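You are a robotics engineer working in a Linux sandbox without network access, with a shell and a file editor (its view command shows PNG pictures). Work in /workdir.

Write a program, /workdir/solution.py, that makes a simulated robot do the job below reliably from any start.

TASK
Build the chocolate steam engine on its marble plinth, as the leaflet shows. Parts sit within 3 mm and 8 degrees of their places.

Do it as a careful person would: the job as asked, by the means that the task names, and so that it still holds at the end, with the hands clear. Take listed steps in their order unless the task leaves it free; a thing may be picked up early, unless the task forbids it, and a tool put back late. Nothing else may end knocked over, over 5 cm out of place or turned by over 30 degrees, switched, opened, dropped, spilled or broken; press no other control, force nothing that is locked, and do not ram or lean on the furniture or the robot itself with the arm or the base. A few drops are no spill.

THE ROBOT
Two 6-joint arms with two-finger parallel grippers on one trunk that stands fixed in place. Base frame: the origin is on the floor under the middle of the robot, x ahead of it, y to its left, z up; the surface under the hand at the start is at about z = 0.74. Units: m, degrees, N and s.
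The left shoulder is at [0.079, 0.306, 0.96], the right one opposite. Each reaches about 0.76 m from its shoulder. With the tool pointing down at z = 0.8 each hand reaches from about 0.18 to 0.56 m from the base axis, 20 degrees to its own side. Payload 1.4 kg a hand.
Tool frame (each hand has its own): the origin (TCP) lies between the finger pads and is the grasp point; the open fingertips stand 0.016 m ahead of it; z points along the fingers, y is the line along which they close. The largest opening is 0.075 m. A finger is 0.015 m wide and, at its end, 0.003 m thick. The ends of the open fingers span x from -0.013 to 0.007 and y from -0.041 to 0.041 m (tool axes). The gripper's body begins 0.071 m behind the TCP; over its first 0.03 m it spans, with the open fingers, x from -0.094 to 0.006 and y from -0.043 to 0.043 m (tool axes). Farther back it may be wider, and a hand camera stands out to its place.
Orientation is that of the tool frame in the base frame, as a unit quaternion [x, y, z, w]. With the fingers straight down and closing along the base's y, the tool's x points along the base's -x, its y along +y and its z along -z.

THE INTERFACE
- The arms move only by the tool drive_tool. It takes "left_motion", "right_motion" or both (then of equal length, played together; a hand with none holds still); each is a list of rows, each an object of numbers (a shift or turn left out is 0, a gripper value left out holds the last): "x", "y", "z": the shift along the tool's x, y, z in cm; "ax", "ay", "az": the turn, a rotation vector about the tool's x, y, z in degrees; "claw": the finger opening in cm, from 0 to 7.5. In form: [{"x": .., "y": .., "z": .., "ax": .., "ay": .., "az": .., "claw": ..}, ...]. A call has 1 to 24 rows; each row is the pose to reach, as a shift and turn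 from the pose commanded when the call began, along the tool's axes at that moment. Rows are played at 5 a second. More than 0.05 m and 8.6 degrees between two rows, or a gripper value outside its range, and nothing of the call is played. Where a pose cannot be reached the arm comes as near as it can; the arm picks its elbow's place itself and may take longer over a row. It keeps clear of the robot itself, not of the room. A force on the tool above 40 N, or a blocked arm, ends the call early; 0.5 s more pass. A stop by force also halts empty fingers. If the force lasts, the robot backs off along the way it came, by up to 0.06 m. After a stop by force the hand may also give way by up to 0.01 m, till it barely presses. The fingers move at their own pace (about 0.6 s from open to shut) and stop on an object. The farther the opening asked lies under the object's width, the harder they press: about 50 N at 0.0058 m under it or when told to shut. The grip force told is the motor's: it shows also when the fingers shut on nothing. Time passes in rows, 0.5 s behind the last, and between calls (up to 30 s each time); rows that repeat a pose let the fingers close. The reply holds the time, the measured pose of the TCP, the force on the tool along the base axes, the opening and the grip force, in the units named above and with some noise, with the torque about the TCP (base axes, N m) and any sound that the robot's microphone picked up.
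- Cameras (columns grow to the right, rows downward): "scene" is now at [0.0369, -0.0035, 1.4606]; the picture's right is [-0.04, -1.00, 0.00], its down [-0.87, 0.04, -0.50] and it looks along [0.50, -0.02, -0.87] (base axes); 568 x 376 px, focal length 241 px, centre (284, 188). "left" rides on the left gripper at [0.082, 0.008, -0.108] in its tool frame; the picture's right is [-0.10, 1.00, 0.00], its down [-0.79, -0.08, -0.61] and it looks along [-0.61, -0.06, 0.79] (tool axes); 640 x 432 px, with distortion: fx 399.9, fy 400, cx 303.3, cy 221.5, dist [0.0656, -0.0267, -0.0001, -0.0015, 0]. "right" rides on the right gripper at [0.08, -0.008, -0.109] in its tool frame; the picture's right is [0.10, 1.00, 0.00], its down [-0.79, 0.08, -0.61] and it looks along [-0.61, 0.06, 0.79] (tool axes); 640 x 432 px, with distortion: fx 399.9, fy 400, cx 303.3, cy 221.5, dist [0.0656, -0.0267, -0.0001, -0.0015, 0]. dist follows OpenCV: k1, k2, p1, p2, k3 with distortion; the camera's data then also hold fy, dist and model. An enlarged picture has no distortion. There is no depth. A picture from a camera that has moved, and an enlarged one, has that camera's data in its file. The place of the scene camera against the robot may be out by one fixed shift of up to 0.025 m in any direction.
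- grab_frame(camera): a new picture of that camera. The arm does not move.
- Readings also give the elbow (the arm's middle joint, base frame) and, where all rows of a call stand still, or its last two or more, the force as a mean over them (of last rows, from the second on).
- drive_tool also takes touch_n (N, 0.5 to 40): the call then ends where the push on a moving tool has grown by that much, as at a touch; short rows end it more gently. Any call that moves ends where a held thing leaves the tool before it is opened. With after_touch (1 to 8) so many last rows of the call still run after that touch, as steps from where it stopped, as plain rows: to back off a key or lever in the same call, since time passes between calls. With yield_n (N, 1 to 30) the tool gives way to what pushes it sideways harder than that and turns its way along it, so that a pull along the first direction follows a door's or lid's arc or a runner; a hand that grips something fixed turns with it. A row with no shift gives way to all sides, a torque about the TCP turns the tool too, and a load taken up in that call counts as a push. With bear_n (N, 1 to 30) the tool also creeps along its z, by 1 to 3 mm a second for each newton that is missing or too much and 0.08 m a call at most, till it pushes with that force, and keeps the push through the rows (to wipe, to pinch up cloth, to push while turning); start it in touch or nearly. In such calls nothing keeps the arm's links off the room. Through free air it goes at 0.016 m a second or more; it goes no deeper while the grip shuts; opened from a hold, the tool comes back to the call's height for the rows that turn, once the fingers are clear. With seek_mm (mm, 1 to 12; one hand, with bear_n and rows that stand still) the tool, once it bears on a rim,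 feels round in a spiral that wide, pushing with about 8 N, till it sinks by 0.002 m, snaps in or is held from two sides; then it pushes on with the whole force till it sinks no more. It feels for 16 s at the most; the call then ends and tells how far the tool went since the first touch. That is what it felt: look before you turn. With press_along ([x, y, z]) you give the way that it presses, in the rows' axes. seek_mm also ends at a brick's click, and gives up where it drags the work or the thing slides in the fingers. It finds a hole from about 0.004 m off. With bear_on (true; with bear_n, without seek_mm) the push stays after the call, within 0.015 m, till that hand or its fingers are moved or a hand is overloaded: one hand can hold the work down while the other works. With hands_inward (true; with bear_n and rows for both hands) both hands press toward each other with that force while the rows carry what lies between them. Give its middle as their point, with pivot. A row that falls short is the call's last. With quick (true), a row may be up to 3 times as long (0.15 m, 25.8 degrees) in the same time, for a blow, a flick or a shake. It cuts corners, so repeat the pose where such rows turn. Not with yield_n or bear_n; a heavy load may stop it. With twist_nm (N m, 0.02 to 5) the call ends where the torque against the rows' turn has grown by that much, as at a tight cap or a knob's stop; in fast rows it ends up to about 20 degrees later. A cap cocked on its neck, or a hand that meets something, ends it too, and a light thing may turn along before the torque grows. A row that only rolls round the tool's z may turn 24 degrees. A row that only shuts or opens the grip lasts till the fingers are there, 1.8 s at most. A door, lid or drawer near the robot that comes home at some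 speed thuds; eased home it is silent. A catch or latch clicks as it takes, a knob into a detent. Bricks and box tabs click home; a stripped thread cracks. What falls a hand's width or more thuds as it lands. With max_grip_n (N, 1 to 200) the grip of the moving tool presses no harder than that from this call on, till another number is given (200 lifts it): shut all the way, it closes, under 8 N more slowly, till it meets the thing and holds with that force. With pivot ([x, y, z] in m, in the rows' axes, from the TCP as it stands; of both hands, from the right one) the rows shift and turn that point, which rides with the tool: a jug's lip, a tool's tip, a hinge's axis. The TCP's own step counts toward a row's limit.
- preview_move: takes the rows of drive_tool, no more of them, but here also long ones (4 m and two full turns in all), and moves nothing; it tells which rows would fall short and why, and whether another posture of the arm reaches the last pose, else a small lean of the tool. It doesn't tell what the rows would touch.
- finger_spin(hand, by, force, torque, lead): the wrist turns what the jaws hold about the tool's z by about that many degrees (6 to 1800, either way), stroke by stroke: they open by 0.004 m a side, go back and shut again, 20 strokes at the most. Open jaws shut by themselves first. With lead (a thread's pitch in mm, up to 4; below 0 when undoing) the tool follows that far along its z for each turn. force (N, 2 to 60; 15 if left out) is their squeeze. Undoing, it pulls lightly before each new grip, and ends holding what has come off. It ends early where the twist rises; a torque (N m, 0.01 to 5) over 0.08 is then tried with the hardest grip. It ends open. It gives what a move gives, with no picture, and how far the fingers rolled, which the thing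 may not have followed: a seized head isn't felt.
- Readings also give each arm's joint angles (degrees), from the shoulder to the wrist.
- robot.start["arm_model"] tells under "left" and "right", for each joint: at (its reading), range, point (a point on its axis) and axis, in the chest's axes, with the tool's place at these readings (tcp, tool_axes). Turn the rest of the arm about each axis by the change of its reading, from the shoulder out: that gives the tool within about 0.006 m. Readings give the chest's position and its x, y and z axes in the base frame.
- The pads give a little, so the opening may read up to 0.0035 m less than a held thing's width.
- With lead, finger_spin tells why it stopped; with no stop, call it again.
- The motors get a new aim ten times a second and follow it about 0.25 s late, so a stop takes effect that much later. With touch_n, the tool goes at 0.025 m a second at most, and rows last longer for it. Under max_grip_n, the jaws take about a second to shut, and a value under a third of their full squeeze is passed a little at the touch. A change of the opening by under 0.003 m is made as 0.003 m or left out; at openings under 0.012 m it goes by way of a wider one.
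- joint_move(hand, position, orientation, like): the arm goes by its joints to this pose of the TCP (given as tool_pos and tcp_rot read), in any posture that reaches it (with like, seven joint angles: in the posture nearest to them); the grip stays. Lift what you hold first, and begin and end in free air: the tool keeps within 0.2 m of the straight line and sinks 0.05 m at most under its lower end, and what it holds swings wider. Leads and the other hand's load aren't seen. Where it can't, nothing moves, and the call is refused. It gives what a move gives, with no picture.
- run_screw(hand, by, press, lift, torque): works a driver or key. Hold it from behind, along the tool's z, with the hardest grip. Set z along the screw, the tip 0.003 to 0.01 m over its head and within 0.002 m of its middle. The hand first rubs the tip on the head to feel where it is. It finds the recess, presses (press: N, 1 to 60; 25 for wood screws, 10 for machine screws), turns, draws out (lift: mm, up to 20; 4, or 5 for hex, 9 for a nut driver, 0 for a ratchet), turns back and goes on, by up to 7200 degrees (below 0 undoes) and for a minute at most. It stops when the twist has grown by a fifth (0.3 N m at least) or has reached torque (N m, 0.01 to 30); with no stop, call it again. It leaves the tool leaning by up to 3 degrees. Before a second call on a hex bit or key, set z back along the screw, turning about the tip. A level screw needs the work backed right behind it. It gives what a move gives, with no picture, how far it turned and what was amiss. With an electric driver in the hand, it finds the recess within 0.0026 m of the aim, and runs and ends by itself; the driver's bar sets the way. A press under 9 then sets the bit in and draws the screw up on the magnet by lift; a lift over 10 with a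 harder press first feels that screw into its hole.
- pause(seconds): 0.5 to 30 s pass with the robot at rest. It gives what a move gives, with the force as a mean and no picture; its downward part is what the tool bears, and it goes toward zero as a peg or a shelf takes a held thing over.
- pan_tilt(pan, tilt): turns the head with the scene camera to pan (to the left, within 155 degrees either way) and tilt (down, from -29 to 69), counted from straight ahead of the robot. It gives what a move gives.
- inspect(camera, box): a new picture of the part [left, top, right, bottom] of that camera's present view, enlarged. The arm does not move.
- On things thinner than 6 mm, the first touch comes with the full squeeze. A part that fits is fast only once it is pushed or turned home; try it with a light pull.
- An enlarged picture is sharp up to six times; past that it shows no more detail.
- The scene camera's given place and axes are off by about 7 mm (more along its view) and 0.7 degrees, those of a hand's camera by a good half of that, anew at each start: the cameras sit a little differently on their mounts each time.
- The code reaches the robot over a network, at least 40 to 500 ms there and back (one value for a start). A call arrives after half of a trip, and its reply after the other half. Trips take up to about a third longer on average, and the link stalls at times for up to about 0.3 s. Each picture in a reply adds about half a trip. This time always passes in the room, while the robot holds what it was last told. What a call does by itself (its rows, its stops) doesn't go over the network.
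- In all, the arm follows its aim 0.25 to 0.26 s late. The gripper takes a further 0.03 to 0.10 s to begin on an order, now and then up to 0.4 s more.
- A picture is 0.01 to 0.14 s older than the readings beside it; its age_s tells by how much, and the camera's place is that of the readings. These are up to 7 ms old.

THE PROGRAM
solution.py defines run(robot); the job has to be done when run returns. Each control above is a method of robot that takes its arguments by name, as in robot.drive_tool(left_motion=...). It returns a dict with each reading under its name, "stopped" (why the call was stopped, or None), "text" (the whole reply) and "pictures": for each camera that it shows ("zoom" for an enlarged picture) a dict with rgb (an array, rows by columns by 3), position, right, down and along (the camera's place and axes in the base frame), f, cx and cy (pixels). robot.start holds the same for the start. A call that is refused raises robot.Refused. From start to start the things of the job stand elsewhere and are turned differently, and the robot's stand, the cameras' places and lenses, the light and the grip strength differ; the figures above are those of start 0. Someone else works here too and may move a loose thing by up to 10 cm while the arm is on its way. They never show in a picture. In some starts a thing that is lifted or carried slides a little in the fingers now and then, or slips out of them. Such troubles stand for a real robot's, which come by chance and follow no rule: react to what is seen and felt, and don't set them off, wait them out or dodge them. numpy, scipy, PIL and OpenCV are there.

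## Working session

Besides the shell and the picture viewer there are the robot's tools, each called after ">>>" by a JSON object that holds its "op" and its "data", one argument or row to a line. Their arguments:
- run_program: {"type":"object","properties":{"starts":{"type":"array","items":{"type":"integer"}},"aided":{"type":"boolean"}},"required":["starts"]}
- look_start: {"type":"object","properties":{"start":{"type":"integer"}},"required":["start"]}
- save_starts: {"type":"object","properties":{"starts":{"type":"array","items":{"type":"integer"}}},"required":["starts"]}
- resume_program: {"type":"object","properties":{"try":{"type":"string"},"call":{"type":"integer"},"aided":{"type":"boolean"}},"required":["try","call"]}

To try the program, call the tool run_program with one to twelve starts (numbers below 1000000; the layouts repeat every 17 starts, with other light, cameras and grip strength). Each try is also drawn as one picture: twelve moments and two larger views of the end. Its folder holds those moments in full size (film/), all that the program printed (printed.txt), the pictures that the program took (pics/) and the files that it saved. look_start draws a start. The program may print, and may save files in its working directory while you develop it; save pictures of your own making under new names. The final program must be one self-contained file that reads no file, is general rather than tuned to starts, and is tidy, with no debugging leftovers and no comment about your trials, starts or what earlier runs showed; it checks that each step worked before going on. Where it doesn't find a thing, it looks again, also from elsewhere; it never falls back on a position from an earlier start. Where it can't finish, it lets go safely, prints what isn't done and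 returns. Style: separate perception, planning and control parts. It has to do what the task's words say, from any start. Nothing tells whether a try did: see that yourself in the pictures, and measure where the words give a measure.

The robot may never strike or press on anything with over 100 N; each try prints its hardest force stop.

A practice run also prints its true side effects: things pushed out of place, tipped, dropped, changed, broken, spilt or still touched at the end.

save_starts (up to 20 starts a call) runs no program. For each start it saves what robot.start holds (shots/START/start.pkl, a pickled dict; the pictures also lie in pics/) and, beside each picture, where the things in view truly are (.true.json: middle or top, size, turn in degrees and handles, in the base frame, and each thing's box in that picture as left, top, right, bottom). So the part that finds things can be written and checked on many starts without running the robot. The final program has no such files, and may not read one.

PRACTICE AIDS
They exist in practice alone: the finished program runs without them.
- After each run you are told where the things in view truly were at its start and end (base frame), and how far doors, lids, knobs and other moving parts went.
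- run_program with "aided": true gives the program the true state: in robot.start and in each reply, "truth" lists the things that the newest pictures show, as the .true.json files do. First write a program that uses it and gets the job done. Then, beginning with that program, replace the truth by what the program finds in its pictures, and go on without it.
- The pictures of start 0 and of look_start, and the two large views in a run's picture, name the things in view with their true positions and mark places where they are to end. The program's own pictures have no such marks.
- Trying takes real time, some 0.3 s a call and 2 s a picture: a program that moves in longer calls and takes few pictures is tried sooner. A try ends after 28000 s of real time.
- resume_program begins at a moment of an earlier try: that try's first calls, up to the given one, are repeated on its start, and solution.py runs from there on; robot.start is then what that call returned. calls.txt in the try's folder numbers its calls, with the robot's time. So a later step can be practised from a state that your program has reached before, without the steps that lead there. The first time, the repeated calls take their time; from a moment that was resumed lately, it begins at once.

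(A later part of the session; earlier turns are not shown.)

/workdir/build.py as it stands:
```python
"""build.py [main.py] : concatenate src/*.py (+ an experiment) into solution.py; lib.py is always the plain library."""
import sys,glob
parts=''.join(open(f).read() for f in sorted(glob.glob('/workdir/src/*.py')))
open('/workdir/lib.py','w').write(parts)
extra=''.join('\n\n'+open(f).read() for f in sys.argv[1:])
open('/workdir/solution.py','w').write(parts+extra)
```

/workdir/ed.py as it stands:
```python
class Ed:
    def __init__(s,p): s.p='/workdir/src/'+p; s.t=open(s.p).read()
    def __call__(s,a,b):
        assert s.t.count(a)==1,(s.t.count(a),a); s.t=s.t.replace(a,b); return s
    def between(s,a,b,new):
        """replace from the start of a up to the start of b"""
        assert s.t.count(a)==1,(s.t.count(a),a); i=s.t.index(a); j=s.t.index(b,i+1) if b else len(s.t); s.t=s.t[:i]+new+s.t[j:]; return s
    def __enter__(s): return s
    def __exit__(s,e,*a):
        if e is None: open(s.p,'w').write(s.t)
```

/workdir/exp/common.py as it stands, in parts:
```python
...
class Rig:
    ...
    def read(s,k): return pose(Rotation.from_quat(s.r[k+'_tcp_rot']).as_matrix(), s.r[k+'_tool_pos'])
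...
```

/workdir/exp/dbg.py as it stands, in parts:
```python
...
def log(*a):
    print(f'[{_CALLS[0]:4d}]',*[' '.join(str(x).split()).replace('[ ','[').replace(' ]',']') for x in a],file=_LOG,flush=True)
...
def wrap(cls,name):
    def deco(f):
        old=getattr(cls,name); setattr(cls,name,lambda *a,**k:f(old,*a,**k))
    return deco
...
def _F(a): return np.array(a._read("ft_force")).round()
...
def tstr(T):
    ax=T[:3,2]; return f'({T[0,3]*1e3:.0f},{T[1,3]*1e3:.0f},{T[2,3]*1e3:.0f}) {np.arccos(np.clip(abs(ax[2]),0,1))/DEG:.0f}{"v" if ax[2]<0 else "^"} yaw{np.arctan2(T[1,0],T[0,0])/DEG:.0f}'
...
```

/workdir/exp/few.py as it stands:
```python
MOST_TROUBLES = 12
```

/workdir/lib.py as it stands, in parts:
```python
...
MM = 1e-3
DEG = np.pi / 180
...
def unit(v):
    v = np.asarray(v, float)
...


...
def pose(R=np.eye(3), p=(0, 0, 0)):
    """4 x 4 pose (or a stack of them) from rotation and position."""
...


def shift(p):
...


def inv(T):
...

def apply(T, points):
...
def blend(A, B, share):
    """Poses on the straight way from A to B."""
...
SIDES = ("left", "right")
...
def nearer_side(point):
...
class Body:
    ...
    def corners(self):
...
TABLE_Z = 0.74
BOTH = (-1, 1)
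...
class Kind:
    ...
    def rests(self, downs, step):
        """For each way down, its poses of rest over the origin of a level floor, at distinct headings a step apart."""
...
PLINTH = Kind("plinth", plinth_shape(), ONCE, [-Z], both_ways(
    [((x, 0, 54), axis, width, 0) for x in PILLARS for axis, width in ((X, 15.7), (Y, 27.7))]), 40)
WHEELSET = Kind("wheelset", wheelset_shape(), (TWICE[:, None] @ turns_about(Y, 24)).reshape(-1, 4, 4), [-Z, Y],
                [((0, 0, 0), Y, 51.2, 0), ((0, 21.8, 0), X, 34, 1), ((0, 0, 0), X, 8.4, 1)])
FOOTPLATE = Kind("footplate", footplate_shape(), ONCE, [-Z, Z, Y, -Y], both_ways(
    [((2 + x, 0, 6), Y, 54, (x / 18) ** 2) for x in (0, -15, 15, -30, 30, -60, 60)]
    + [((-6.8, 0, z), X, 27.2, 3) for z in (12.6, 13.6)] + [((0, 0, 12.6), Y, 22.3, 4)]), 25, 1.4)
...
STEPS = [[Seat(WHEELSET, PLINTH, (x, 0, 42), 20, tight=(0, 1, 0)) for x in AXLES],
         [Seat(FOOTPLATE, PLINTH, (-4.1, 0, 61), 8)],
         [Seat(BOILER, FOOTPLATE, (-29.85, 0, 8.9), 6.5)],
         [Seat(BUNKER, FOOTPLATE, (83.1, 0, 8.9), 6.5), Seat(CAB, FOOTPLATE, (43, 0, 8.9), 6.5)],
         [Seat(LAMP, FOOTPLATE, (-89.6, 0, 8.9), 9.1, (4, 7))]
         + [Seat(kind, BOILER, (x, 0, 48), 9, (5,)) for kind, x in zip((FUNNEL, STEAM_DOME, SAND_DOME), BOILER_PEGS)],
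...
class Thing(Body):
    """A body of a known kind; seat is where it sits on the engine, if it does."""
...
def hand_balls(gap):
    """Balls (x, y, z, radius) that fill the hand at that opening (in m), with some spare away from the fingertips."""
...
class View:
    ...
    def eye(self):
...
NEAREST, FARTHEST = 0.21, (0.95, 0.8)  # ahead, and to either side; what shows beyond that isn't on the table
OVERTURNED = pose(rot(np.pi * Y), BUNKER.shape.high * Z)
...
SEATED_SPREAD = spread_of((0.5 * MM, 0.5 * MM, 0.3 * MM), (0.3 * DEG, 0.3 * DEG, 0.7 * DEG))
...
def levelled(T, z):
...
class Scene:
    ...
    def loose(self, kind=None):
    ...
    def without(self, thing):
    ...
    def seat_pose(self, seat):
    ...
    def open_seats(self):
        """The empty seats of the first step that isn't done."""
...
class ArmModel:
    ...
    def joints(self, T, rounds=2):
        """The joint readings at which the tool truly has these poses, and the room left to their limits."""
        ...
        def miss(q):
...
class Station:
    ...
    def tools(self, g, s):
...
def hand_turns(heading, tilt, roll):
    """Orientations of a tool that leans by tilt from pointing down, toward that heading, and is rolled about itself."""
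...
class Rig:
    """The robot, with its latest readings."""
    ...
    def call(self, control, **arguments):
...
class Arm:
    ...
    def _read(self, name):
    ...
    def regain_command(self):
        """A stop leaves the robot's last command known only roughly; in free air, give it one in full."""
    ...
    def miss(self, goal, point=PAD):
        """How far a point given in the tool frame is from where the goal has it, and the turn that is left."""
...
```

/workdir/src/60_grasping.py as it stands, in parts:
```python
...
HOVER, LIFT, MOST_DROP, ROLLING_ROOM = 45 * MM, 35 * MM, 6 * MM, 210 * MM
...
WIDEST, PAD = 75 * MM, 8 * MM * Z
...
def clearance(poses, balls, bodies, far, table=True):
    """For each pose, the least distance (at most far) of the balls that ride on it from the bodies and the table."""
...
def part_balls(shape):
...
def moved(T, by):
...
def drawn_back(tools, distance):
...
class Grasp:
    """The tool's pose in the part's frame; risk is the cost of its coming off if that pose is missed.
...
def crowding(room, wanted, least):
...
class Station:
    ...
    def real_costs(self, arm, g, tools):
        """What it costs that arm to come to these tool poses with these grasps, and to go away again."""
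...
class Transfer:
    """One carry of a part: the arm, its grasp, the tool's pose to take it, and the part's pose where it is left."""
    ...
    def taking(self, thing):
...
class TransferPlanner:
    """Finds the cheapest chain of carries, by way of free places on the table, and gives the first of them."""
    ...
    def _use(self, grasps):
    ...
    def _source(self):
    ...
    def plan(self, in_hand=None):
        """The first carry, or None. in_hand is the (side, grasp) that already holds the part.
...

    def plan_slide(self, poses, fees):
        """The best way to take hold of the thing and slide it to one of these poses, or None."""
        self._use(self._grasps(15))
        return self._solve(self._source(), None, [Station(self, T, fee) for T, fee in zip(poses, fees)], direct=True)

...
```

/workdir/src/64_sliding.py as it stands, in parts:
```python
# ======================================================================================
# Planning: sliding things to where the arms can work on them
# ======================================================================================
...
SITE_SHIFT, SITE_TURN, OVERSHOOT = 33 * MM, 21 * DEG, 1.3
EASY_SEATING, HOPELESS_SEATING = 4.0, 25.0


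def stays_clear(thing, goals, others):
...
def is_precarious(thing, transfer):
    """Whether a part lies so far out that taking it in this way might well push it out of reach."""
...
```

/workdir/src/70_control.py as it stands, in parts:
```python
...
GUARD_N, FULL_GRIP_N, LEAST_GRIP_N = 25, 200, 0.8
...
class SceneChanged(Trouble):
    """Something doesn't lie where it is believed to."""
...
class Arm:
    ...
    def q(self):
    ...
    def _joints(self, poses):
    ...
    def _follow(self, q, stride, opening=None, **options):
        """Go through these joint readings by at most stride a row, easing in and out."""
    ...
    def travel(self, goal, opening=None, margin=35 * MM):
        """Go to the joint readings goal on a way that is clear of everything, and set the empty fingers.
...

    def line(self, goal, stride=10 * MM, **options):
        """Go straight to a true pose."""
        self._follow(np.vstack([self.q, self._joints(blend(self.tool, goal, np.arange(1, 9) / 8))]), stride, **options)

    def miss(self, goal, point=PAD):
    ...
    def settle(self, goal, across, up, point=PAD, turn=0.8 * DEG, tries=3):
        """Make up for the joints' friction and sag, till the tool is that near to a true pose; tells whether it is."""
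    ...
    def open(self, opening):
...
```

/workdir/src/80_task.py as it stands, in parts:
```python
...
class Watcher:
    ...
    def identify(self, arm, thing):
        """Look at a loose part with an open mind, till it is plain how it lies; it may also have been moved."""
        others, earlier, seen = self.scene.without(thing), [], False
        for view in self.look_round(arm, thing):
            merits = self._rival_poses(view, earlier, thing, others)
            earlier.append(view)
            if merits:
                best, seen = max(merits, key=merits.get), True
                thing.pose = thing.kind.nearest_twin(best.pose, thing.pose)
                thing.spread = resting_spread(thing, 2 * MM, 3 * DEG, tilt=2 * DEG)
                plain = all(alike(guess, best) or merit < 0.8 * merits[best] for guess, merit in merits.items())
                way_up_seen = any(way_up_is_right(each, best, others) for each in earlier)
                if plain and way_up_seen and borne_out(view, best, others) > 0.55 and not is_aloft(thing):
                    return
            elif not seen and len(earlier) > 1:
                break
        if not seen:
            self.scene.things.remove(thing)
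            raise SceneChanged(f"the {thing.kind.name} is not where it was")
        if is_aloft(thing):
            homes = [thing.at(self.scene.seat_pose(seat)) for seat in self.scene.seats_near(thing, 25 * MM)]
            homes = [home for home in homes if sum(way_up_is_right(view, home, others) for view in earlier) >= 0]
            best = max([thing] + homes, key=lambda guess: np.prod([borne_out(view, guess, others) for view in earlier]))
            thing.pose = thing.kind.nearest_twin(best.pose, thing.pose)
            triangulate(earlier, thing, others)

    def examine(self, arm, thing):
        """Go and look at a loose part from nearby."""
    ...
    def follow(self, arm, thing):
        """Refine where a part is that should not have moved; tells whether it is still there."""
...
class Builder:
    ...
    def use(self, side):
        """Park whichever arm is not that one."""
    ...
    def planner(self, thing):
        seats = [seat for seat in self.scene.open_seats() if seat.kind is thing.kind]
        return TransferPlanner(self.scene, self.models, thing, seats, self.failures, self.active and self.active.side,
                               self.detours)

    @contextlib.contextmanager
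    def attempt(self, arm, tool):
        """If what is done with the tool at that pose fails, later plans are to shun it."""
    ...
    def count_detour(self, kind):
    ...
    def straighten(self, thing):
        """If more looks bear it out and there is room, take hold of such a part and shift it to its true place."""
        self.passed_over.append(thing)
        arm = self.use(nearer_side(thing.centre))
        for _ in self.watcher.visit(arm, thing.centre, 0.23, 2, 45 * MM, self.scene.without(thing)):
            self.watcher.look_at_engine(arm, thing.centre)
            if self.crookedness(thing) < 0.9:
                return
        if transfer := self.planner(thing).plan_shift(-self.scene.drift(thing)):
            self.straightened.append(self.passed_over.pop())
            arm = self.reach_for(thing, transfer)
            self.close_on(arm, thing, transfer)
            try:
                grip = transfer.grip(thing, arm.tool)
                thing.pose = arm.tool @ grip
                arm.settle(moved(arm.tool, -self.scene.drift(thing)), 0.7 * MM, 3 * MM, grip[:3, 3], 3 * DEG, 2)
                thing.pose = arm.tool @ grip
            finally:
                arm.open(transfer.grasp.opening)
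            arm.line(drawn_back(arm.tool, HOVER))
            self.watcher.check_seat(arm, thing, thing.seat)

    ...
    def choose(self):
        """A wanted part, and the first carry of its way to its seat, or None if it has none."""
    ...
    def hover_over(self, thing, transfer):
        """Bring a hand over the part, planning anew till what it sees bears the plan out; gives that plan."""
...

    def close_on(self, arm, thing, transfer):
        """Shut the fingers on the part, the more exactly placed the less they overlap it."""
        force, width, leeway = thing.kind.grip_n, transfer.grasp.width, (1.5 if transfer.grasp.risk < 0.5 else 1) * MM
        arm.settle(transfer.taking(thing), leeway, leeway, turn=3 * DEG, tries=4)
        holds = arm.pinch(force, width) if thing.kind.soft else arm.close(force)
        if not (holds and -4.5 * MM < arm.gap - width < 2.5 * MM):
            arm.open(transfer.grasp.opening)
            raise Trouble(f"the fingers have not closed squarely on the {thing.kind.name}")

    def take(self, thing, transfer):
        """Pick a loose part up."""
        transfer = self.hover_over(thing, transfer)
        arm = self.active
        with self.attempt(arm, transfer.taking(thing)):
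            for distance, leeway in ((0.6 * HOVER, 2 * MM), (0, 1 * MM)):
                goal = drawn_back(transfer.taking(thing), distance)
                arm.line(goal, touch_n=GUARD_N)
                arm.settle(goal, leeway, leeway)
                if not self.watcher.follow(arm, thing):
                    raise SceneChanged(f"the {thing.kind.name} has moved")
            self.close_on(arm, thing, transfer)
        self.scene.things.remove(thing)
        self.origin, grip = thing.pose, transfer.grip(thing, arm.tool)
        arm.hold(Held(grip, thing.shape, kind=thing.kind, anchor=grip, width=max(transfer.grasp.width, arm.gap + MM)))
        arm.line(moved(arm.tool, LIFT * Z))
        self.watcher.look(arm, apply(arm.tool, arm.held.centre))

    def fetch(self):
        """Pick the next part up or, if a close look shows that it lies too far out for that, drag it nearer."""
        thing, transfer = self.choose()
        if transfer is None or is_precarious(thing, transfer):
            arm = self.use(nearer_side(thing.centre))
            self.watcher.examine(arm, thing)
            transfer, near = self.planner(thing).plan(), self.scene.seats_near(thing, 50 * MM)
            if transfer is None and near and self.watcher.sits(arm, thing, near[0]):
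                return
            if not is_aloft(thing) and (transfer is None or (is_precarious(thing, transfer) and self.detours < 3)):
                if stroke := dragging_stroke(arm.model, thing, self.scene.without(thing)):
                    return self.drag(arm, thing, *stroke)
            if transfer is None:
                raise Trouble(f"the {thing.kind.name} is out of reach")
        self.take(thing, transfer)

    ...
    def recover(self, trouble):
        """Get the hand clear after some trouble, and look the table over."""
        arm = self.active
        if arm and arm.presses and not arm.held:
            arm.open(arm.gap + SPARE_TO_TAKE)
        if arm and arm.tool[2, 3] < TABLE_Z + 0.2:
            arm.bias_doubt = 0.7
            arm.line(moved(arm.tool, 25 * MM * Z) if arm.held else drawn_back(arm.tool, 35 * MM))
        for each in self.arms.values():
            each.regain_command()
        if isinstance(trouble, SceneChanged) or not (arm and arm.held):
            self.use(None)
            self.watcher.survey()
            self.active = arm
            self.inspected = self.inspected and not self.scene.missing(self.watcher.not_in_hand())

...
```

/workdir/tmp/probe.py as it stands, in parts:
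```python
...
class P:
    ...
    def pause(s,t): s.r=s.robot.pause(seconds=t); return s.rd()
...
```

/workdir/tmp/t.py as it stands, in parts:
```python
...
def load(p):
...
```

```bash
cd /workdir; cat > tmp/e.py <<'EOF'
exec(open('/workdir/ed.py').read())
with Ed('64_sliding.py') as R:
    R("# Planning: sliding things to where the arms can work on them","# Planning: sliding things to where the arms can work on them, and turning the footplate over")
    R("EASY_SEATING, HOPELESS_SEATING = 4.0, 25.0\n","EASY_SEATING, HOPELESS_SEATING = 4.0, 25.0\nSWING_PINCH, SWING_RADIUS, SWING_LEAN, SWING_N = 81 * MM, 182 * MM, 30 * DEG, 4\n")
    R.t+='''

def is_overturned(thing):
    """Whether this is the footplate on its back, from which no firm grasp can bring it onto its foot."""
    return thing.kind is FOOTPLATE and thing.pose[2, 2] < -0.8


def swing_ways(T, floor):
    """The tool's ways that turn a flat, overturned footplate over where it lies, and the pose in which each leaves it.

    Pinched lightly near one end and lifted, it comes to hang. The tool leans back, which takes the lower end past the
    upright, and goes down in an arc round that end.
    """
    end, lean, roll = np.reshape(np.meshgrid(BOTH, np.arange(-15, 61, 15) * DEG, (0, np.pi)), (3, -1, 1))
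    along, pinch = -end * unit(T[:3, 0] * (1, 1, 0)), apply(T, end * SWING_PINCH * X + 4.5 * MM * Z)
    arc = np.linspace(0, np.pi / 2, 10)
    rising = [(0, share, 0) for share in np.linspace(0, 1, 5)]
    run, rise, leant = np.vstack([rising, np.column_stack([np.sin(arc), np.cos(arc), 0 * arc + 1])]).T[..., None, None]
    points = pinch + SWING_RADIUS * run * along + np.maximum(floor + SWING_RADIUS * rise - pinch[:, 2:], 0) * Z
    turns = hand_turns(np.arctan2(along[:, 1:2], along[:, :1]), lean - SWING_LEAN * leant, roll)
    goals = moved(levelled(T @ OVERTURNED, floor), (SWING_RADIUS - 2 * SWING_PINCH) * along)
    return (pose(turns, points) @ shift(-PAD)).swapaxes(0, 1), goals


def best_swing(planner):
    """The cheapest of these ways for the planner's part, as a carry and the tool's poses; None if none will do."""
    T, width = planner.thing.pose, np.ptp(FOOTPLATE.shape.corners[:, 1])
    ways, goals = swing_ways(T, planner.thing.corners[:, 2].min())
    costs = planner.way_costs(ways, width)
    arm, k = np.unravel_index(costs.argmin(), costs.shape)
    if T[2, 2] > -0.995 or planner.aloft or costs[arm, k] > 20:
        return None
    return Transfer(SIDES[arm], Grasp(inv(T) @ ways[k, 0], width), np.eye(4), goals[k], None, 0.0, 0.0), ways[k]
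'''
with Ed('60_grasping.py') as R:
    R('''    def plan_slide(self, poses, fees):''','''    def way_costs(self, ways, width):
        """For each arm, what it costs to take the part at the start of each way of tool poses, and to go that way."""
        self._use([Grasp(inv(self.thing.pose) @ way[0], width) for way in ways])
        source, each = self._source(), np.arange(len(ways))
        ends = [sum(source.real_costs(arm, each, ways[:, k]) for k in (0, -1)) for arm in range(len(SIDES))]
        room = np.array([model.joints(ways)[1].min(1) for model in self.models])
        clear = clearance(ways, hand_balls(width), self.obstacles, 12 * MM, False).min(1)
        return np.where(room > 5 * DEG, ends + crowding(clear, 12 * MM, 0), np.inf)

    def plan_slide(self, poses, fees):''')
with Ed('70_control.py') as R:
    R('''    def line(self, goal, stride=10 * MM, **options):
        """Go straight to a true pose."""
        self._follow(np.vstack([self.q, self._joints(blend(self.tool, goal, np.arange(1, 9) / 8))]), stride, **options)
''','''    def trace(self, poses, stride=10 * MM, **options):
        """Go through these true poses."""
        self._follow(np.vstack([self.q, self._joints(poses)]), stride, **options)

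    def line(self, goal, stride=10 * MM, **options):
        """Go straight to a true pose."""
        self.trace(blend(self.tool, goal, np.arange(1, 9) / 8), stride, **options)
''')
with Ed('80_task.py') as R:
    R('''        seats = [seat for seat in self.scene.open_seats() if seat.kind is thing.kind]
        return TransferPlanner(''','''        seats = [seat for seat in self.scene.open_seats() if seat.kind is thing.kind]
        if thing in self.scene.things and is_overturned(thing):
            seats = []
        return TransferPlanner(''')
    R('''    def close_on(self, arm, thing, transfer):
        """Shut the fingers on the part, the more exactly placed the less they overlap it."""
        force, width, leeway = thing.kind.grip_n, transfer.grasp.width, (1.5 if transfer.grasp.risk < 0.5 else 1) * MM
''','''    def close_on(self, arm, thing, transfer, force):
        """Shut the fingers on the part, the more exactly placed the less they overlap it."""
        width, leeway = transfer.grasp.width, (1.5 if transfer.grasp.risk < 0.5 else 1) * MM
''')
    R('''            self.close_on(arm, thing, transfer)
            try:''','''            self.close_on(arm, thing, transfer, thing.kind.grip_n)
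            try:''')
    R.between('''    def take(self, thing, transfer):''','''        self.scene.things.remove(thing)
        self.origin''','''    def seize(self, arm, thing, transfer, force):
        """From over a loose part, bring the fingers round it and shut them."""
        with self.attempt(arm, transfer.taking(thing)):
            for distance, leeway in ((0.6 * HOVER, 2 * MM), (0, 1 * MM)):
                goal = drawn_back(transfer.taking(thing), distance)
                arm.line(goal, touch_n=GUARD_N)
                arm.settle(goal, leeway, leeway)
                if not self.watcher.follow(arm, thing):
                    raise SceneChanged(f"the {thing.kind.name} has moved")
            self.close_on(arm, thing, transfer, force)

    def take(self, thing, transfer):
        """Pick a loose part up."""
        transfer = self.hover_over(thing, transfer)
        arm = self.active
        self.seize(arm, thing, transfer, thing.kind.grip_n)
''')
    R('''    def fetch(self):
        """Pick the next part up or, if a close look shows that it lies too far out for that, drag it nearer."""
        thing, transfer = self.choose()
        if transfer is None or is_precarious(thing, transfer):
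            arm = self.use(nearer_side(thing.centre))
            self.watcher.examine(arm, thing)
''','''    def turn_over(self, thing, transfer, way):
        """Let the overturned footplate swing between the pads, and lay it down on its foot."""
        arm = self.use(transfer.side)
        arm.travel(arm.model.joints(drawn_back(way[0], HOVER))[0], transfer.grasp.opening)
        if not self.watcher.follow(arm, thing):
            raise SceneChanged(f"the {thing.kind.name} has moved")
        self.seize(arm, thing, transfer, SWING_N)
        arm.trace(moved(way[1:], (arm.tool - way[0])[:3, 3]))
        thing.pose = transfer.goal
        arm.open(WIDEST)
        arm.line(drawn_back(arm.tool, HOVER))
        self.watcher.examine(arm, thing)
        self.count_detour(thing.kind)

    def fetch(self):
        """Pick the next part up or, if a close look shows that it needs it, turn it over or drag it nearer."""
        thing, transfer = self.choose()
        if transfer is None or is_precarious(thing, transfer) or is_overturned(thing):
            arm = self.use(nearer_side(thing.centre))
            self.watcher.examine(arm, thing)
            if is_overturned(thing) and (swing := best_swing(self.planner(thing))):
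                return self.turn_over(thing, *swing)
''')
    R('''            arm.line(moved(arm.tool, 25 * MM * Z) if arm.held else drawn_back(arm.tool, 35 * MM))
''','''            with contextlib.suppress(Trouble):
                arm.line(moved(arm.tool, 25 * MM * Z) if arm.held else drawn_back(arm.tool, 35 * MM))
''')
EOF
python3 tmp/e.py && python3 build.py && cat > tmp/u.py <<'EOF'
__name__='x'; exec(open('tmp/t.py').read())
import time
rng=np.random.default_rng(1)
k=FOOTPLATE
n=0;ok=0
for trial in range(40):
    sc,ms=load('runs/065_start145/state0215.pkl')
    t=sc.loose(k)[0]
    rest=list(k.rests([Z],10*DEG))[0]
    while True:
        p=np.array([rng.uniform(.27,.7),rng.uniform(-.45,.5),TABLE_Z]); t.pose=moved(rest[rng.integers(len(rest))],p)
        if clearance(moved(t.pose,1*MM*Z)[None],part_balls(k.shape),sc.without(t)+sc.bounds,5*MM,False)[0]>0.9*MM: break
    pl=TransferPlanner(sc,list(ms.values()),t,[]); t0=time.time(); s=best_swing(pl)
    desc=''
    if s:
        w=s[1]; desc=f'{s[0].side} z0 {w[0][:3,2]} z1 {w[-1][:3,2]} y.Y {w[0][:3,1]@t.pose[:3,1]:.2f}'
    else:
        pl=TransferPlanner(sc,list(ms.values()),t,[]); q=pl.plan()
        if q:
            t.pose=q.goal; desc=f'   PRE cost {q.cost:.1f} to {q.goal[:3,3]} up {q.goal[2,2]:.1f} then {bool(best_swing(TransferPlanner(sc,list(ms.values()),t,[])))}'
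        else: desc='   NONE'
    print(p[:2],desc,f'{time.time()-t0:.1f}s',flush=True)
EOF
timeout 560 python3 -c "exec(open('tmp/u.py').read())"
```

```text
[0.34 0.47] left z0 [ 0.    0.26 -0.97] z1 [-0.   -0.26 -0.97] y.Y 1.00 0.1s
[ 0.66 -0.41]    NONE 1.7s
[0.33 0.33] left z0 [ 0.    0.26 -0.97] z1 [-0.   -0.26 -0.97] y.Y -1.00 0.1s
[0.31 0.36] left z0 [ 0.  0. -1.] z1 [-0.25 -0.43 -0.87] y.Y -1.00 0.1s
[ 0.39 -0.44] right z0 [-0.  0. -1.] z1 [ 0.25 -0.43 -0.87] y.Y 1.00 0.0s
[0.36 0.34] left z0 [ 0.    0.26 -0.97] z1 [-0.   -0.26 -0.97] y.Y -1.00 0.1s
[0.3  0.33]    PRE cost 6.6 to [0.35 0.36 0.76] up -1.0 then True 1.0s
[ 0.27 -0.2 ]    PRE cost 6.2 to [ 0.44 -0.5   0.76] up -1.0 then True 1.0s
[ 0.33 -0.09]    PRE cost 6.2 to [ 0.44 -0.5   0.76] up -1.0 then True 0.9s
[0.3  0.01]    PRE cost 6.2 to [ 0.44 -0.5   0.76] up -1.0 then True 1.0s
[ 0.68 -0.07]    PRE cost 13.6 to [ 0.44 -0.5   0.76] up -1.0 then True 0.9s
[ 0.66 -0.43]    NONE 0.8s
[0.3  0.46] left z0 [ 0.17 -0.2  -0.97] z1 [-0.17  0.2  -0.97] y.Y -1.00 0.0s
[0.34 0.45] left z0 [-0.09  0.24 -0.97] z1 [ 0.09 -0.24 -0.97] y.Y -1.00 0.1s
[ 0.32 -0.11]    PRE cost 6.2 to [ 0.44 -0.5   0.76] up -1.0 then True 1.0s
[0.28 0.33] left z0 [-0.  0. -1.] z1 [ 0.17 -0.47 -0.87] y.Y 1.00 0.1s
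[ 0.65 -0.05]    PRE cost 10.3 to [0.35 0.5  0.76] up -1.0 then True 1.0s
[0.31 0.43]    PRE cost 6.6 to [0.35 0.36 0.76] up -1.0 then True 1.0s
[ 0.34 -0.43]    PRE cost 6.2 to [ 0.44 -0.5   0.76] up -1.0 then True 0.9s
[ 0.3  -0.29] right z0 [ 0.    0.26 -0.97] z1 [-0.   -0.26 -0.97] y.Y -1.00 0.0s
[0.68 0.17]    PRE cost 13.5 to [0.35 0.5  0.76] up -1.0 then True 1.0s
[0.39 0.42] left z0 [-0.  0. -1.] z1 [ 0.09 -0.49 -0.87] y.Y 1.00 0.0s
[ 0.69 -0.26]    PRE cost 11.9 to [ 0.44 -0.5   0.76] up -1.0 then True 1.0s
[ 0.69 -0.29]    PRE cost 9.1 to [ 0.44 -0.5   0.76] up -1.0 then True 1.0s
[ 0.29 -0.36]    PRE cost 6.2 to [ 0.44 -0.5   0.76] up -1.0 then True 0.9s
[ 0.64 -0.4 ]    PRE cost 10.8 to [ 0.44 -0.5   0.76] up -1.0 then True 0.9s
[ 0.31 -0.08] right z0 [-0. -0. -1.] z1 [ 0.17  0.47 -0.87] y.Y 1.00 0.1s
[0.34 0.42] left z0 [-0.  0. -1.] z1 [ 0.38 -0.32 -0.87] y.Y -1.00 0.0s
[ 0.68 -0.2 ]    PRE cost 20.3 to [ 0.44 -0.5   0.76] up -1.0 then True 0.9s
[ 0.28 -0.18] right z0 [ 0.    0.26 -0.97] z1 [-0.   -0.26 -0.97] y.Y 1.00 0.1s
[ 0.61 -0.43]    PRE cost 7.3 to [ 0.44 -0.5   0.76] up -1.0 then True 1.0s
[ 0.33 -0.14] right z0 [ 0.04  0.25 -0.97] z1 [-0.04 -0.25 -0.97] y.Y -1.00 0.1s
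[0.29 0.34]    PRE cost 6.6 to [0.35 0.36 0.76] up -1.0 then True 1.0s
[0.66 0.27]    PRE cost 8.2 to [0.35 0.5  0.76] up -1.0 then True 1.0s
[ 0.35 -0.38]    PRE cost 6.8 to [ 0.44 -0.5   0.76] up -1.0 then True 0.9s
[0.33 0.05]    PRE cost 6.2 to [ 0.44 -0.5   0.76] up -1.0 then True 1.0s
[ 0.61 -0.11]    PRE cost 7.5 to [ 0.44 -0.5   0.76] up -1.0 then True 1.0s
[0.66 0.15]    PRE cost 7.9 to [0.35 0.5  0.76] up -1.0 then True 0.9s
[0.69 0.25]    PRE cost 8.9 to [0.35 0.5  0.76] up -1.0 then True 1.0s
[ 0.68 -0.24]    PRE cost 20.0 to [ 0.44 -0.5   0.76] up -1.0 then True 0.9s
```

```bash
cd /workdir; grep -n "NEAREST" src/*.py | head -3; cat > tmp/e.py <<'EOF'
exec(open('/workdir/ed.py').read())
with Ed('64_sliding.py') as R:
    R("    return (tools[best], shares[length] * pull) if fine.any() else None","    stays_on = (thing.corners + pull)[:, 0].min() > NEAREST + 80 * MM\n    return (tools[best], shares[length] * pull) if fine.any() and stays_on else None")
EOF
python3 tmp/e.py
cat > exp/resume_fresh.py <<'EOF'
# ---- development add-on: go on afresh, with the wheelsets seated
Rig.frame_size=lambda self,c: np.array((568,376) if c=='scene' else (640,432))
@wrap(Builder,'__init__')
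def _(old,self,robot):
    robot.start=dict(robot.pause(seconds=0.5)); old(self,robot); self.sited=True
    for a in self.arms.values(): a.command_known=False; a.regain_command()
@wrap(Watcher,'survey')
def _(old,self):
    first=not self.scene.first(PLINTH); old(self)
    if first:
        self.scene.things=[t for t in self.scene.things if t.kind is not WHEELSET]
        for s in STEPS[0]: self.scene.things.append(Thing(self.scene.seat_pose(s),WHEELSET.shape,SEATED_SPREAD,WHEELSET,s))
EOF
cat > exp/swing_dbg.py <<'EOF'
# ---- development add-on: pictures along the swing, and stop once the footplate is seated
_SW=[0]
@wrap(Builder,'turn_over')
def _(old,self,t,tr,way):
    log('SWING',tr.side,tstr(t.pose),tstr(way[0]),'->',tstr(way[-1]),'goal',tstr(tr.goal)); old(self,t,tr,way); log('SWUNG',tstr(t.pose))
@wrap(Arm,'trace')
def _(old,self,poses,*a,**k):
    if len(poses)==8 or not STEPWISE: return old(self,poses,*a,**k)
    for part in np.split(poses,[2,4,5,7,9,11]):
        old(self,part,*a,**k); _SW[0]+=1; self.rig.call('pause',seconds=0.5)
        log('  swing',tstr(self.tool),'miss',self.miss(part[-1])[0]*1e3,'gap',self.gap,self._read('grasp_force'),_F(self))
        p=self.rig.call('grab_frame',camera=self.side)['pictures'][self.side]['rgb']
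        cv2.imwrite(f'swing{_SW[0]:02d}.png',np.asarray(p)[...,::-1])
STEPWISE=True
del STEPS[2:]
EOF
python3 build.py exp/dbg.py exp/few.py exp/resume_fresh.py exp/swing_dbg.py
```

```text
src/54_finding.py:8:NEAREST, FARTHEST = 0.21, (0.95, 0.8)  # ahead, and to either side; what shows beyond that isn't on the table
src/54_finding.py:55:    top &= view.at_height(8.0 * np.indices(top.shape[::-1]).T + 4, TABLE_Z)[..., 0] > NEAREST
src/60_grasping.py:303:            fees += 1.5 * np.maximum((ROLLING_ROOM - places[..., 0] + NEAREST) / (130 * MM), 0) ** 2
```

>>> {"op": "resume_program", "data": {
  "try": "067_start162",
  "call": 277
}}

```text
start 162: the program ran to its end; ended at 992 s after 276 calls; force stops 0; side effects: none; picture: runs/068_start162/film.png
truly, at the start (base frame, m): marble track plinth middle [0.393, 0.166, 0.774], turned 6.0 degrees; chocolate wheelset middle [0.737, 0.466, 0.757], turned 117.0 degrees; chocolate wheelset middle [0.422, 0.483, 0.763], turned -5.0 degrees; chocolate wheelset middle [0.404, 0.321, 0.76], turned -90.0 degrees; chocolate footplate middle [0.534, 0.437, 0.755], turned -83.0 degrees; chocolate boiler middle [0.581, 0.136, 0.768], turned 93.0 degrees; chocolate funnel middle [0.47, -0.275, 0.764], turned 60.0 degrees; steam dome middle [0.728, -0.137, 0.751], turned 49.0 degrees; sand dome middle [0.372, -0.216, 0.751], turned 23.0 degrees; chocolate lamp middle [0.451, -0.027, 0.75], turned -164.0 degrees; chocolate cab middle [0.472, 0.04, 0.768], turned 39.0 degrees; cab roof middle [0.638, 0.452, 0.755], turned -78.0 degrees; coal bunker middle [0.453, -0.123, 0.758], turned -175.0 degrees; coal truffle middle [0.552, -0.005, 0.752], turned 85.0 degrees; coal truffle middle [0.442, -0.344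, 0.758], turned -95.0 degrees; parts board middle [0.535, 0.433, 0.745], turned -83.0 degrees
truly, at the end (base frame, m): marble track plinth middle [0.393, 0.166, 0.774], turned 6.0 degrees; chocolate wheelset middle [0.448, 0.171, 0.782], turned -174.0 degrees; chocolate wheelset middle [0.386, 0.165, 0.782], turned 6.0 degrees; chocolate wheelset middle [0.338, 0.16, 0.782], turned 6.0 degrees; chocolate footplate middle [0.389, 0.165, 0.81], turned 6.0 degrees; chocolate boiler middle [0.581, 0.136, 0.768], turned 93.0 degrees; chocolate funnel middle [0.47, -0.275, 0.764], turned 60.0 degrees; steam dome middle [0.728, -0.137, 0.751], turned 49.0 degrees; sand dome middle [0.372, -0.216, 0.751], turned 23.0 degrees; chocolate lamp middle [0.451, -0.027, 0.75], turned -164.0 degrees; chocolate cab middle [0.472, 0.04, 0.768], turned 39.0 degrees; cab roof middle [0.639, 0.453, 0.755], turned -78.0 degrees; coal bunker middle [0.453, -0.123, 0.758], turned -175.0 degrees; coal truffle middle [0.552, -0.005, 0.752], turned 85.0 degrees; coal truffle middle [0.442, -0.344, 0.758], turned -95.0 degrees
Trouble: the part has slipped out of the fingers.
Trouble: the footplate has moved.
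Not in place: boiler, bunker, cab, lamp, funnel, steam dome, sand dome, truffle, truffle, roof.
```

```bash
cd /workdir; grep -vE "^\[ *[0-9]+\]  look|travel" runs/068_start162/log.txt | cut -c1-170 | head -70; ls runs/068_start162/swing*; cat > tmp/sw.py <<'EOF'
import glob,cv2,numpy as np
P=sorted(glob.glob(f'runs/{R}/swing*.png'))[A:A+12]
ims=[cv2.putText(cv2.resize(cv2.imread(p),(400,270),interpolation=cv2.INTER_AREA),p[-6:-4],(4,18),0,0.6,(0,255,255),2) for p in P]
while len(ims)%4: ims.append(0*ims[0])
cv2.imwrite('tmp/b.png',np.vstack([np.hstack(ims[k:k+4]) for k in range(0,len(ims),4)]))
EOF
python3 -c "R='068_start162';A=0;exec(open('tmp/sw.py').read())"
```

```text
[   4] OPEN 75.0 gap 75.1 moved [0.3 -0.5 0.2]
[   7] mount True [-1. 1.7 -7.6 -0.3 0. 0.1]
[  10] mount True [2.7 0.1 0.3 -0.3 -0. -0.1]
[  19] FENCE [np.float64(0.69), np.float64(0.89)]
[  19] SURVEY1 missing ['wheelset', 'wheelset']
[  23] look2 d=8.0mm 3.9deg sup 0.78 boil:0.04/87 
[  27] look3 d=3.3mm 0.6deg sup 0.82 boar:0.30/76 
[  31] look4 d=0.5mm 0.6deg sup 0.84  
[  38] look5 d=6.8mm 5.5deg sup 0.86  
[  44] look6 d=2.3mm 0.2deg sup 0.86  
[  48] look7 d=1.0mm 0.4deg sup 0.90  
[  48] PLAN footplate (420,286,762) 4v yaw-23 -> l cost 7.4/0 w54 table (350,388,761) 0v yaw-90 from (421,286,765) 4v yaw157 1s
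[  54] look8 d=2.4mm 0.6deg sup 0.91  
[  54] identified footplate [-0. -1.4 -0.5] 1.7 views 1
[  54] PLAN footplate (420,285,761) 5v yaw-23 -> l cost 7.2/0 w54 table (350,389,765) 0v yaw-90 from (423,284,768) 5v yaw157 1s
[  58] look9 d=2.3mm 0.4deg sup 0.86  
[  58] identified footplate [-0.1 1.2 0.1] 1.2 views 1
[  59] line miss [0.7 0. 0.6] 0.4 F=[0. 0. 0.]
[  62] look10 d=0.2mm 0.0deg sup 0.91  
[  63] line miss [1.2 0.7 0.8] 0.2 F=[-1. -0. -0.]
[  66] settle True n=3 to [-0.1 -0.1 0.2] 0.1
[  69] look11 d=0.9mm 0.1deg sup 0.90  
[  72] CLOSE gap 52.9 F 25.3 moved [-0.4 -0.1 -0.6]
[  73] line miss [-0.1 0.1 -0.2] 0.1 F=[-1. -1. -2.]
[  76] look12 d=0.3mm 0.1deg sup 0.92  held 1.00/185 [0.1 -0.1 1.6 -0. 0.1 0.1]
[  76] PLAN footplate in hand -> l cost 6.4/0 w54 table (350,382,767) 0v yaw90 3s
[  80] look13 d=1.8mm 0.2deg sup 0.89  held 1.00/186 [-0. -0. 0. -0. 0.3 -0.]
[  81] line miss [1.3 0.1 0.3] 0.4 F=[1. -1. 0.]
[  84] look14 d=0.7mm 0.0deg sup 0.96  held 0.99/186 [0. -0. -0. 0. -0. -0.]
[  85] line miss [-0. 0.2 0.9] 0.2 F=[0. 0. 0.]
[  88] look15 d=0.4mm 0.3deg sup 0.81  held 0.97/187 [0. -0. -0. 0. -0. 0.]
[  89] line miss [-0.8 -1.2 -1.5] 0.4 F=[-1. -0. 1.]
[  91] OPEN 71.0 gap 71.0 moved [-0.1 0.2 0.1]
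[  92] line miss [-0. -0.2 -0.3] 0.2 F=[-0. 0. -0.]
[  95] look16 d=0.5mm 0.3deg sup 0.94  
[  95] identified footplate [1.2 1.1 -0.] 1.6 views 1
[  95] PLAN footplate (351,387,758) 2v yaw-90 -> l cost 10.6/0 w54 table (350,383,761) 0v yaw-90 from (351,384,761) 2v yaw-90 1s
[  99] look17 d=1.8mm 0.6deg sup 0.73 plin:0.31/99 
[  99] identified footplate [1.3 -1. -2.] 1.2 views 1
[  99] SWING left (352,386,756) 2v yaw-90 (352,469,761) 15v yaw-90 -> (353,283,761) 15v yaw-90 goal (353,366,739) 0^ yaw90
[ 103] look18 d=2.0mm 0.6deg sup 0.96  
[ 104] line miss [-0.9 -0.8 -1.] 0.4 F=[-0. -1. 0.]
[ 107] look19 d=0.6mm 0.0deg sup 0.97  
[ 108] line miss [0.2 0.7 0.4] 0.3 F=[-1. -0. -0.]
[ 111] look20 d=0.3mm 0.3deg sup 0.94  
[ 111] FROM gap 64.0
[ 114] CLOSE gap 53.6 F 7.0 moved [-0.1 0.5 0.3]
[ 115] STOP stopped in row 10 (left hand): the held thing left the tool; the commanded pose is now the measured one []
[ 115] TROUBLE the part has slipped out of the fingers
[ 116] line miss [-0.8 -0.7 -0.9] 0.0 F=[-0. -0. -1.]
[ 126] ENGINE moved 0.0
[ 126] FORGOT []
[ 126] SURVEY21 missing []
[ 126] PLAN footplate (353,385,757) 1v yaw-90 -> l cost 10.6/0 w54 table (350,384,761) 0v yaw90 from (352,383,760) 1v yaw90 1s
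[ 130] look22 d=5.1mm 0.6deg sup 0.88  
[ 130] identified footplate [2. 5.2 -1.5] 2.3 views 1
[ 130] SWING left (355,390,756) 2v yaw-91 (356,473,760) 15v yaw-91 -> (353,287,760) 15v yaw-91 goal (354,371,738) 0^ yaw89
[ 137] look23 d=0.1mm 0.0deg sup 0.00 NO FIT 
[ 137] TROUBLE the footplate has moved
[ 138] line miss [-0.1 -0.1 1.2] 0.3 F=[0. -0. -0.]
[ 147] ENGINE moved 0.0
[ 147] FORGOT ['footplate']
[ 147] SURVEY24 missing []
[ 147] PLAN footplate (295,452,757) 2v yaw-100 -> l cost 10.6/0 w54 table (350,388,761) 0v yaw90 from (294,450,760) 2v yaw-100 1s
[ 151] look25 d=5.6mm 1.1deg sup 0.59  
[ 151] identified footplate [1.9 6.7 -3.3] 2.3 views 1
[ 151] SWING left (297,459,754) 2v yaw-100 (310,539,761) 0v yaw-100 -> (279,355,760) 30v yaw-100 goal (293,440,735) 0^ yaw80
[ 157] look26 d=2.4mm 0.5deg sup 0.98  
[ 158] line miss [0.2 0.9 0.] 0.3 F=[1. 2. 2.]
[ 161] look27 d=1.0mm 0.2deg sup 0.96  
runs/068_start162/swing01.png
runs/068_start162/swing02.png
runs/068_start162/swing03.png
runs/068_start162/swing04.png
runs/068_start162/swing05.png
runs/068_start162/swing06.png
runs/068_start162/swing07.png
```

View /workdir/tmp/b.png

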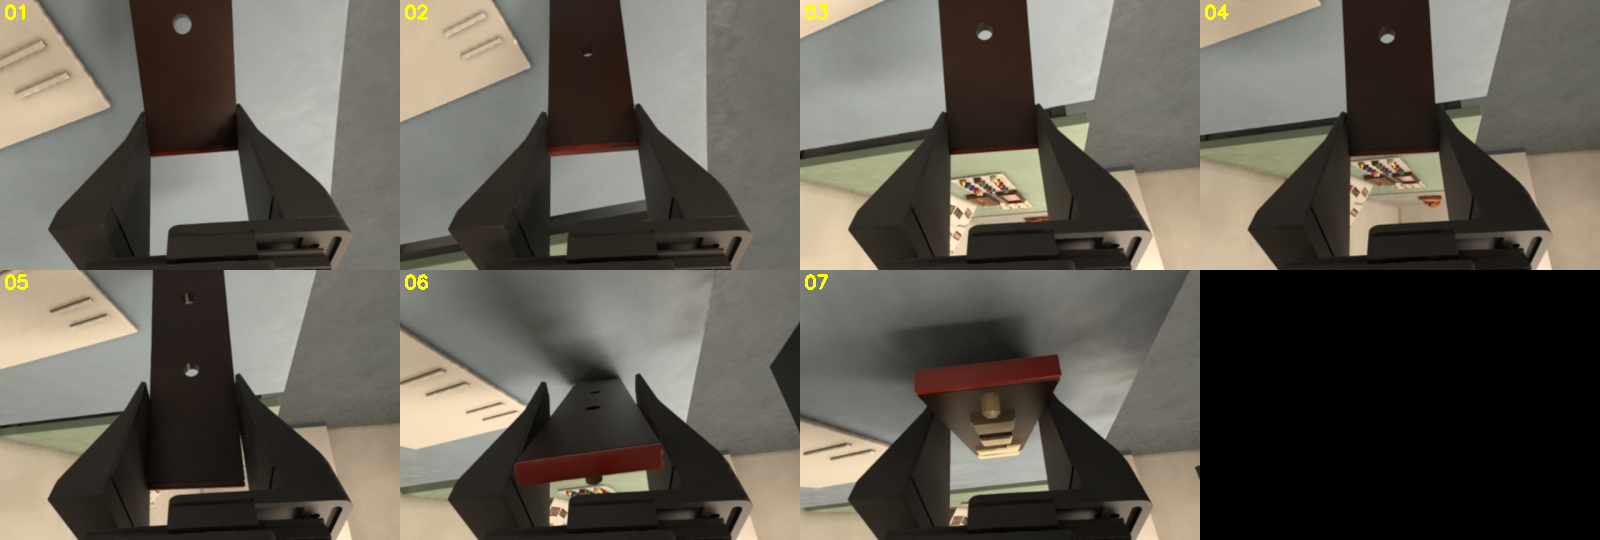

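```bash
cd /workdir; grep -vE "^\[ *[0-9]+\]  look|travel" runs/068_start162/log.txt | cut -c1-170 | sed -n 71,115p; ls runs/068_start162/film
```

```text
[ 162] line miss [0.8 -0.2 -0.5] 0.1 F=[-0. 0. 1.]
[ 165] look28 d=0.7mm 0.1deg sup 0.92  
[ 165] FROM gap 64.8
[ 168] CLOSE gap 53.6 F 6.1 moved [0.1 0.4 -0.1]
[ 170] swing (309,535,833) 0v yaw-99 miss [1.3 -0.1 1.6] gap 0.0536 5.7 [0. 0. -2.]
[ 173] swing (312,537,925) 0v yaw-100 miss [-1.9 -1.5 0.4] gap 0.0536 6.8 [0. 0. -0.]
[ 177] swing (308,528,926) 29v yaw-100 miss [1.2 3.8 -0.9] gap 0.0536 6.0 [0. 0. 0.]
[ 181] swing (303,483,928) 34v yaw-98 miss [-4.1 -13.7 -14.9] gap 0.054 7.5 [0. 2. 5.]
[ 185] swing (296,428,896) 34v yaw-98 miss [-6.8 -11.9 -14.1] gap 0.054 4.6 [-1. 0. 5.]
[ 189] swing (277,370,827) 28v yaw-101 miss [6. 6.1 7.3] gap 0.054 4.7 [1. 1. 0.]
[ 193] swing (275,348,758) 29v yaw-101 miss [3.8 3.6 1.9] gap 0.0536 3.9 [-3. 0. 9.]
[ 196] OPEN 75.0 gap 74.4 moved [-9.4 2.1 2.2]
[ 197] line miss [-0.4 2.6 2.9] 0.6 F=[-1. 1. -1.]
[ 202] look29 d=1.5mm 0.2deg sup 0.69  
[ 202] identified footplate [-10.2 -41.6 6.6] 2.9 views 1
[ 202] SWUNG (283,398,742) 1^ yaw78
[ 202] PLAN footplate (283,398,742) 1^ yaw78 -> l cost 1.4/1 w54 seat3 (389,159,820) 0v yaw-173 from (284,401,761) 1v yaw-102 0s
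[ 209] look30 d=0.9mm 0.1deg sup 0.92  
[ 209] identified footplate [-0.3 1. -0.6] 0.9 views 1
[ 210] line miss [0.2 0.9 1.7] 0.3 F=[-2. -1. 1.]
[ 213] look31 d=1.0mm 0.1deg sup 0.97  
[ 214] line miss [0.7 1.3 0.4] 0.1 F=[0. -0. 1.]
[ 217] settle True n=3 to [-0.3 0.5 -0.9] 0.3
[ 220] look32 d=0.2mm 0.0deg sup 0.95  
[ 223] CLOSE gap 52.9 F 24.7 moved [1. 0.1 -0.1]
[ 224] line miss [-1.5 -0.3 -0.9] 0.1 F=[0. -0. -2.]
[ 227] look33 d=0.6mm 0.1deg sup 0.93  held 0.98/358 [0.4 -0. 0.7 -0. -0.1 -0.1]
[ 227] PLAN footplate in hand -> l cost 0.0/0 w54 seat3 (388,159,821) 0v yaw-173 0s
[ 231] look34 d=0.4mm 0.4deg sup 0.62 boar:0.09/167 held 0.96/357 [0. -0. 0.1 0.1 -0.1 0.]
[ 231] engine edges 61.0
[ 235] look35 d=1.1mm 0.3deg sup 0.68 boar:0.07/146 held 0.96/319 [0. -0. -0. -0.2 0. -0.]
[ 239] look36 d=1.6mm 0.2deg sup 0.78  held 0.96/315 [-0. 0. -0. 0.4 -0. 0.]
[ 241] line miss [-0.3 -1.2 0.] 0.2 F=[-1. -1. -1.]
[ 242] settle True n=1 to [-0.5 -0. -0.6] 0.2
[ 245] look37 d=1.3mm 0.3deg sup 0.78  held 0.98/358 [-0. -0. 0. -0.2 0. -0.]
[ 245] engine edges 54.0
[ 246] settle True n=1 to [0.2 0.5 1.3] 0.1
[ 249] look38 d=0.5mm 0.1deg sup 0.75  held 0.98/359 [0. 0. 0. 0. 0. -0.]
[ 249] engine edges 57.0
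[ 250] line miss [-0.3 -0.6 1.2] 0.2 F=[-1. 0. -1.]
[ 251] line miss [-0.5 0.5 -0.8] 0.1 F=[0. -0. 0.]
[ 254] look39 d=0.3mm 0.1deg sup 0.77  held 0.97/356 [-0. -0. -0. -0. 0. 0.]
[ 254] engine edges 59.0
[ 254] LOWERED True [0.4 -0.8 0.6] 0.1
[ 256] OPEN 71.0 gap 71.0 moved [0.2 0.2 -0.1]
00_0s.png
01_44s.png
02_84s.png
03_132s.png
04_194s.png
05_266s.png
06_333s.png
07_461s.png
08_635s.png
09_756s.png
10_887s.png
11_992s.png
```

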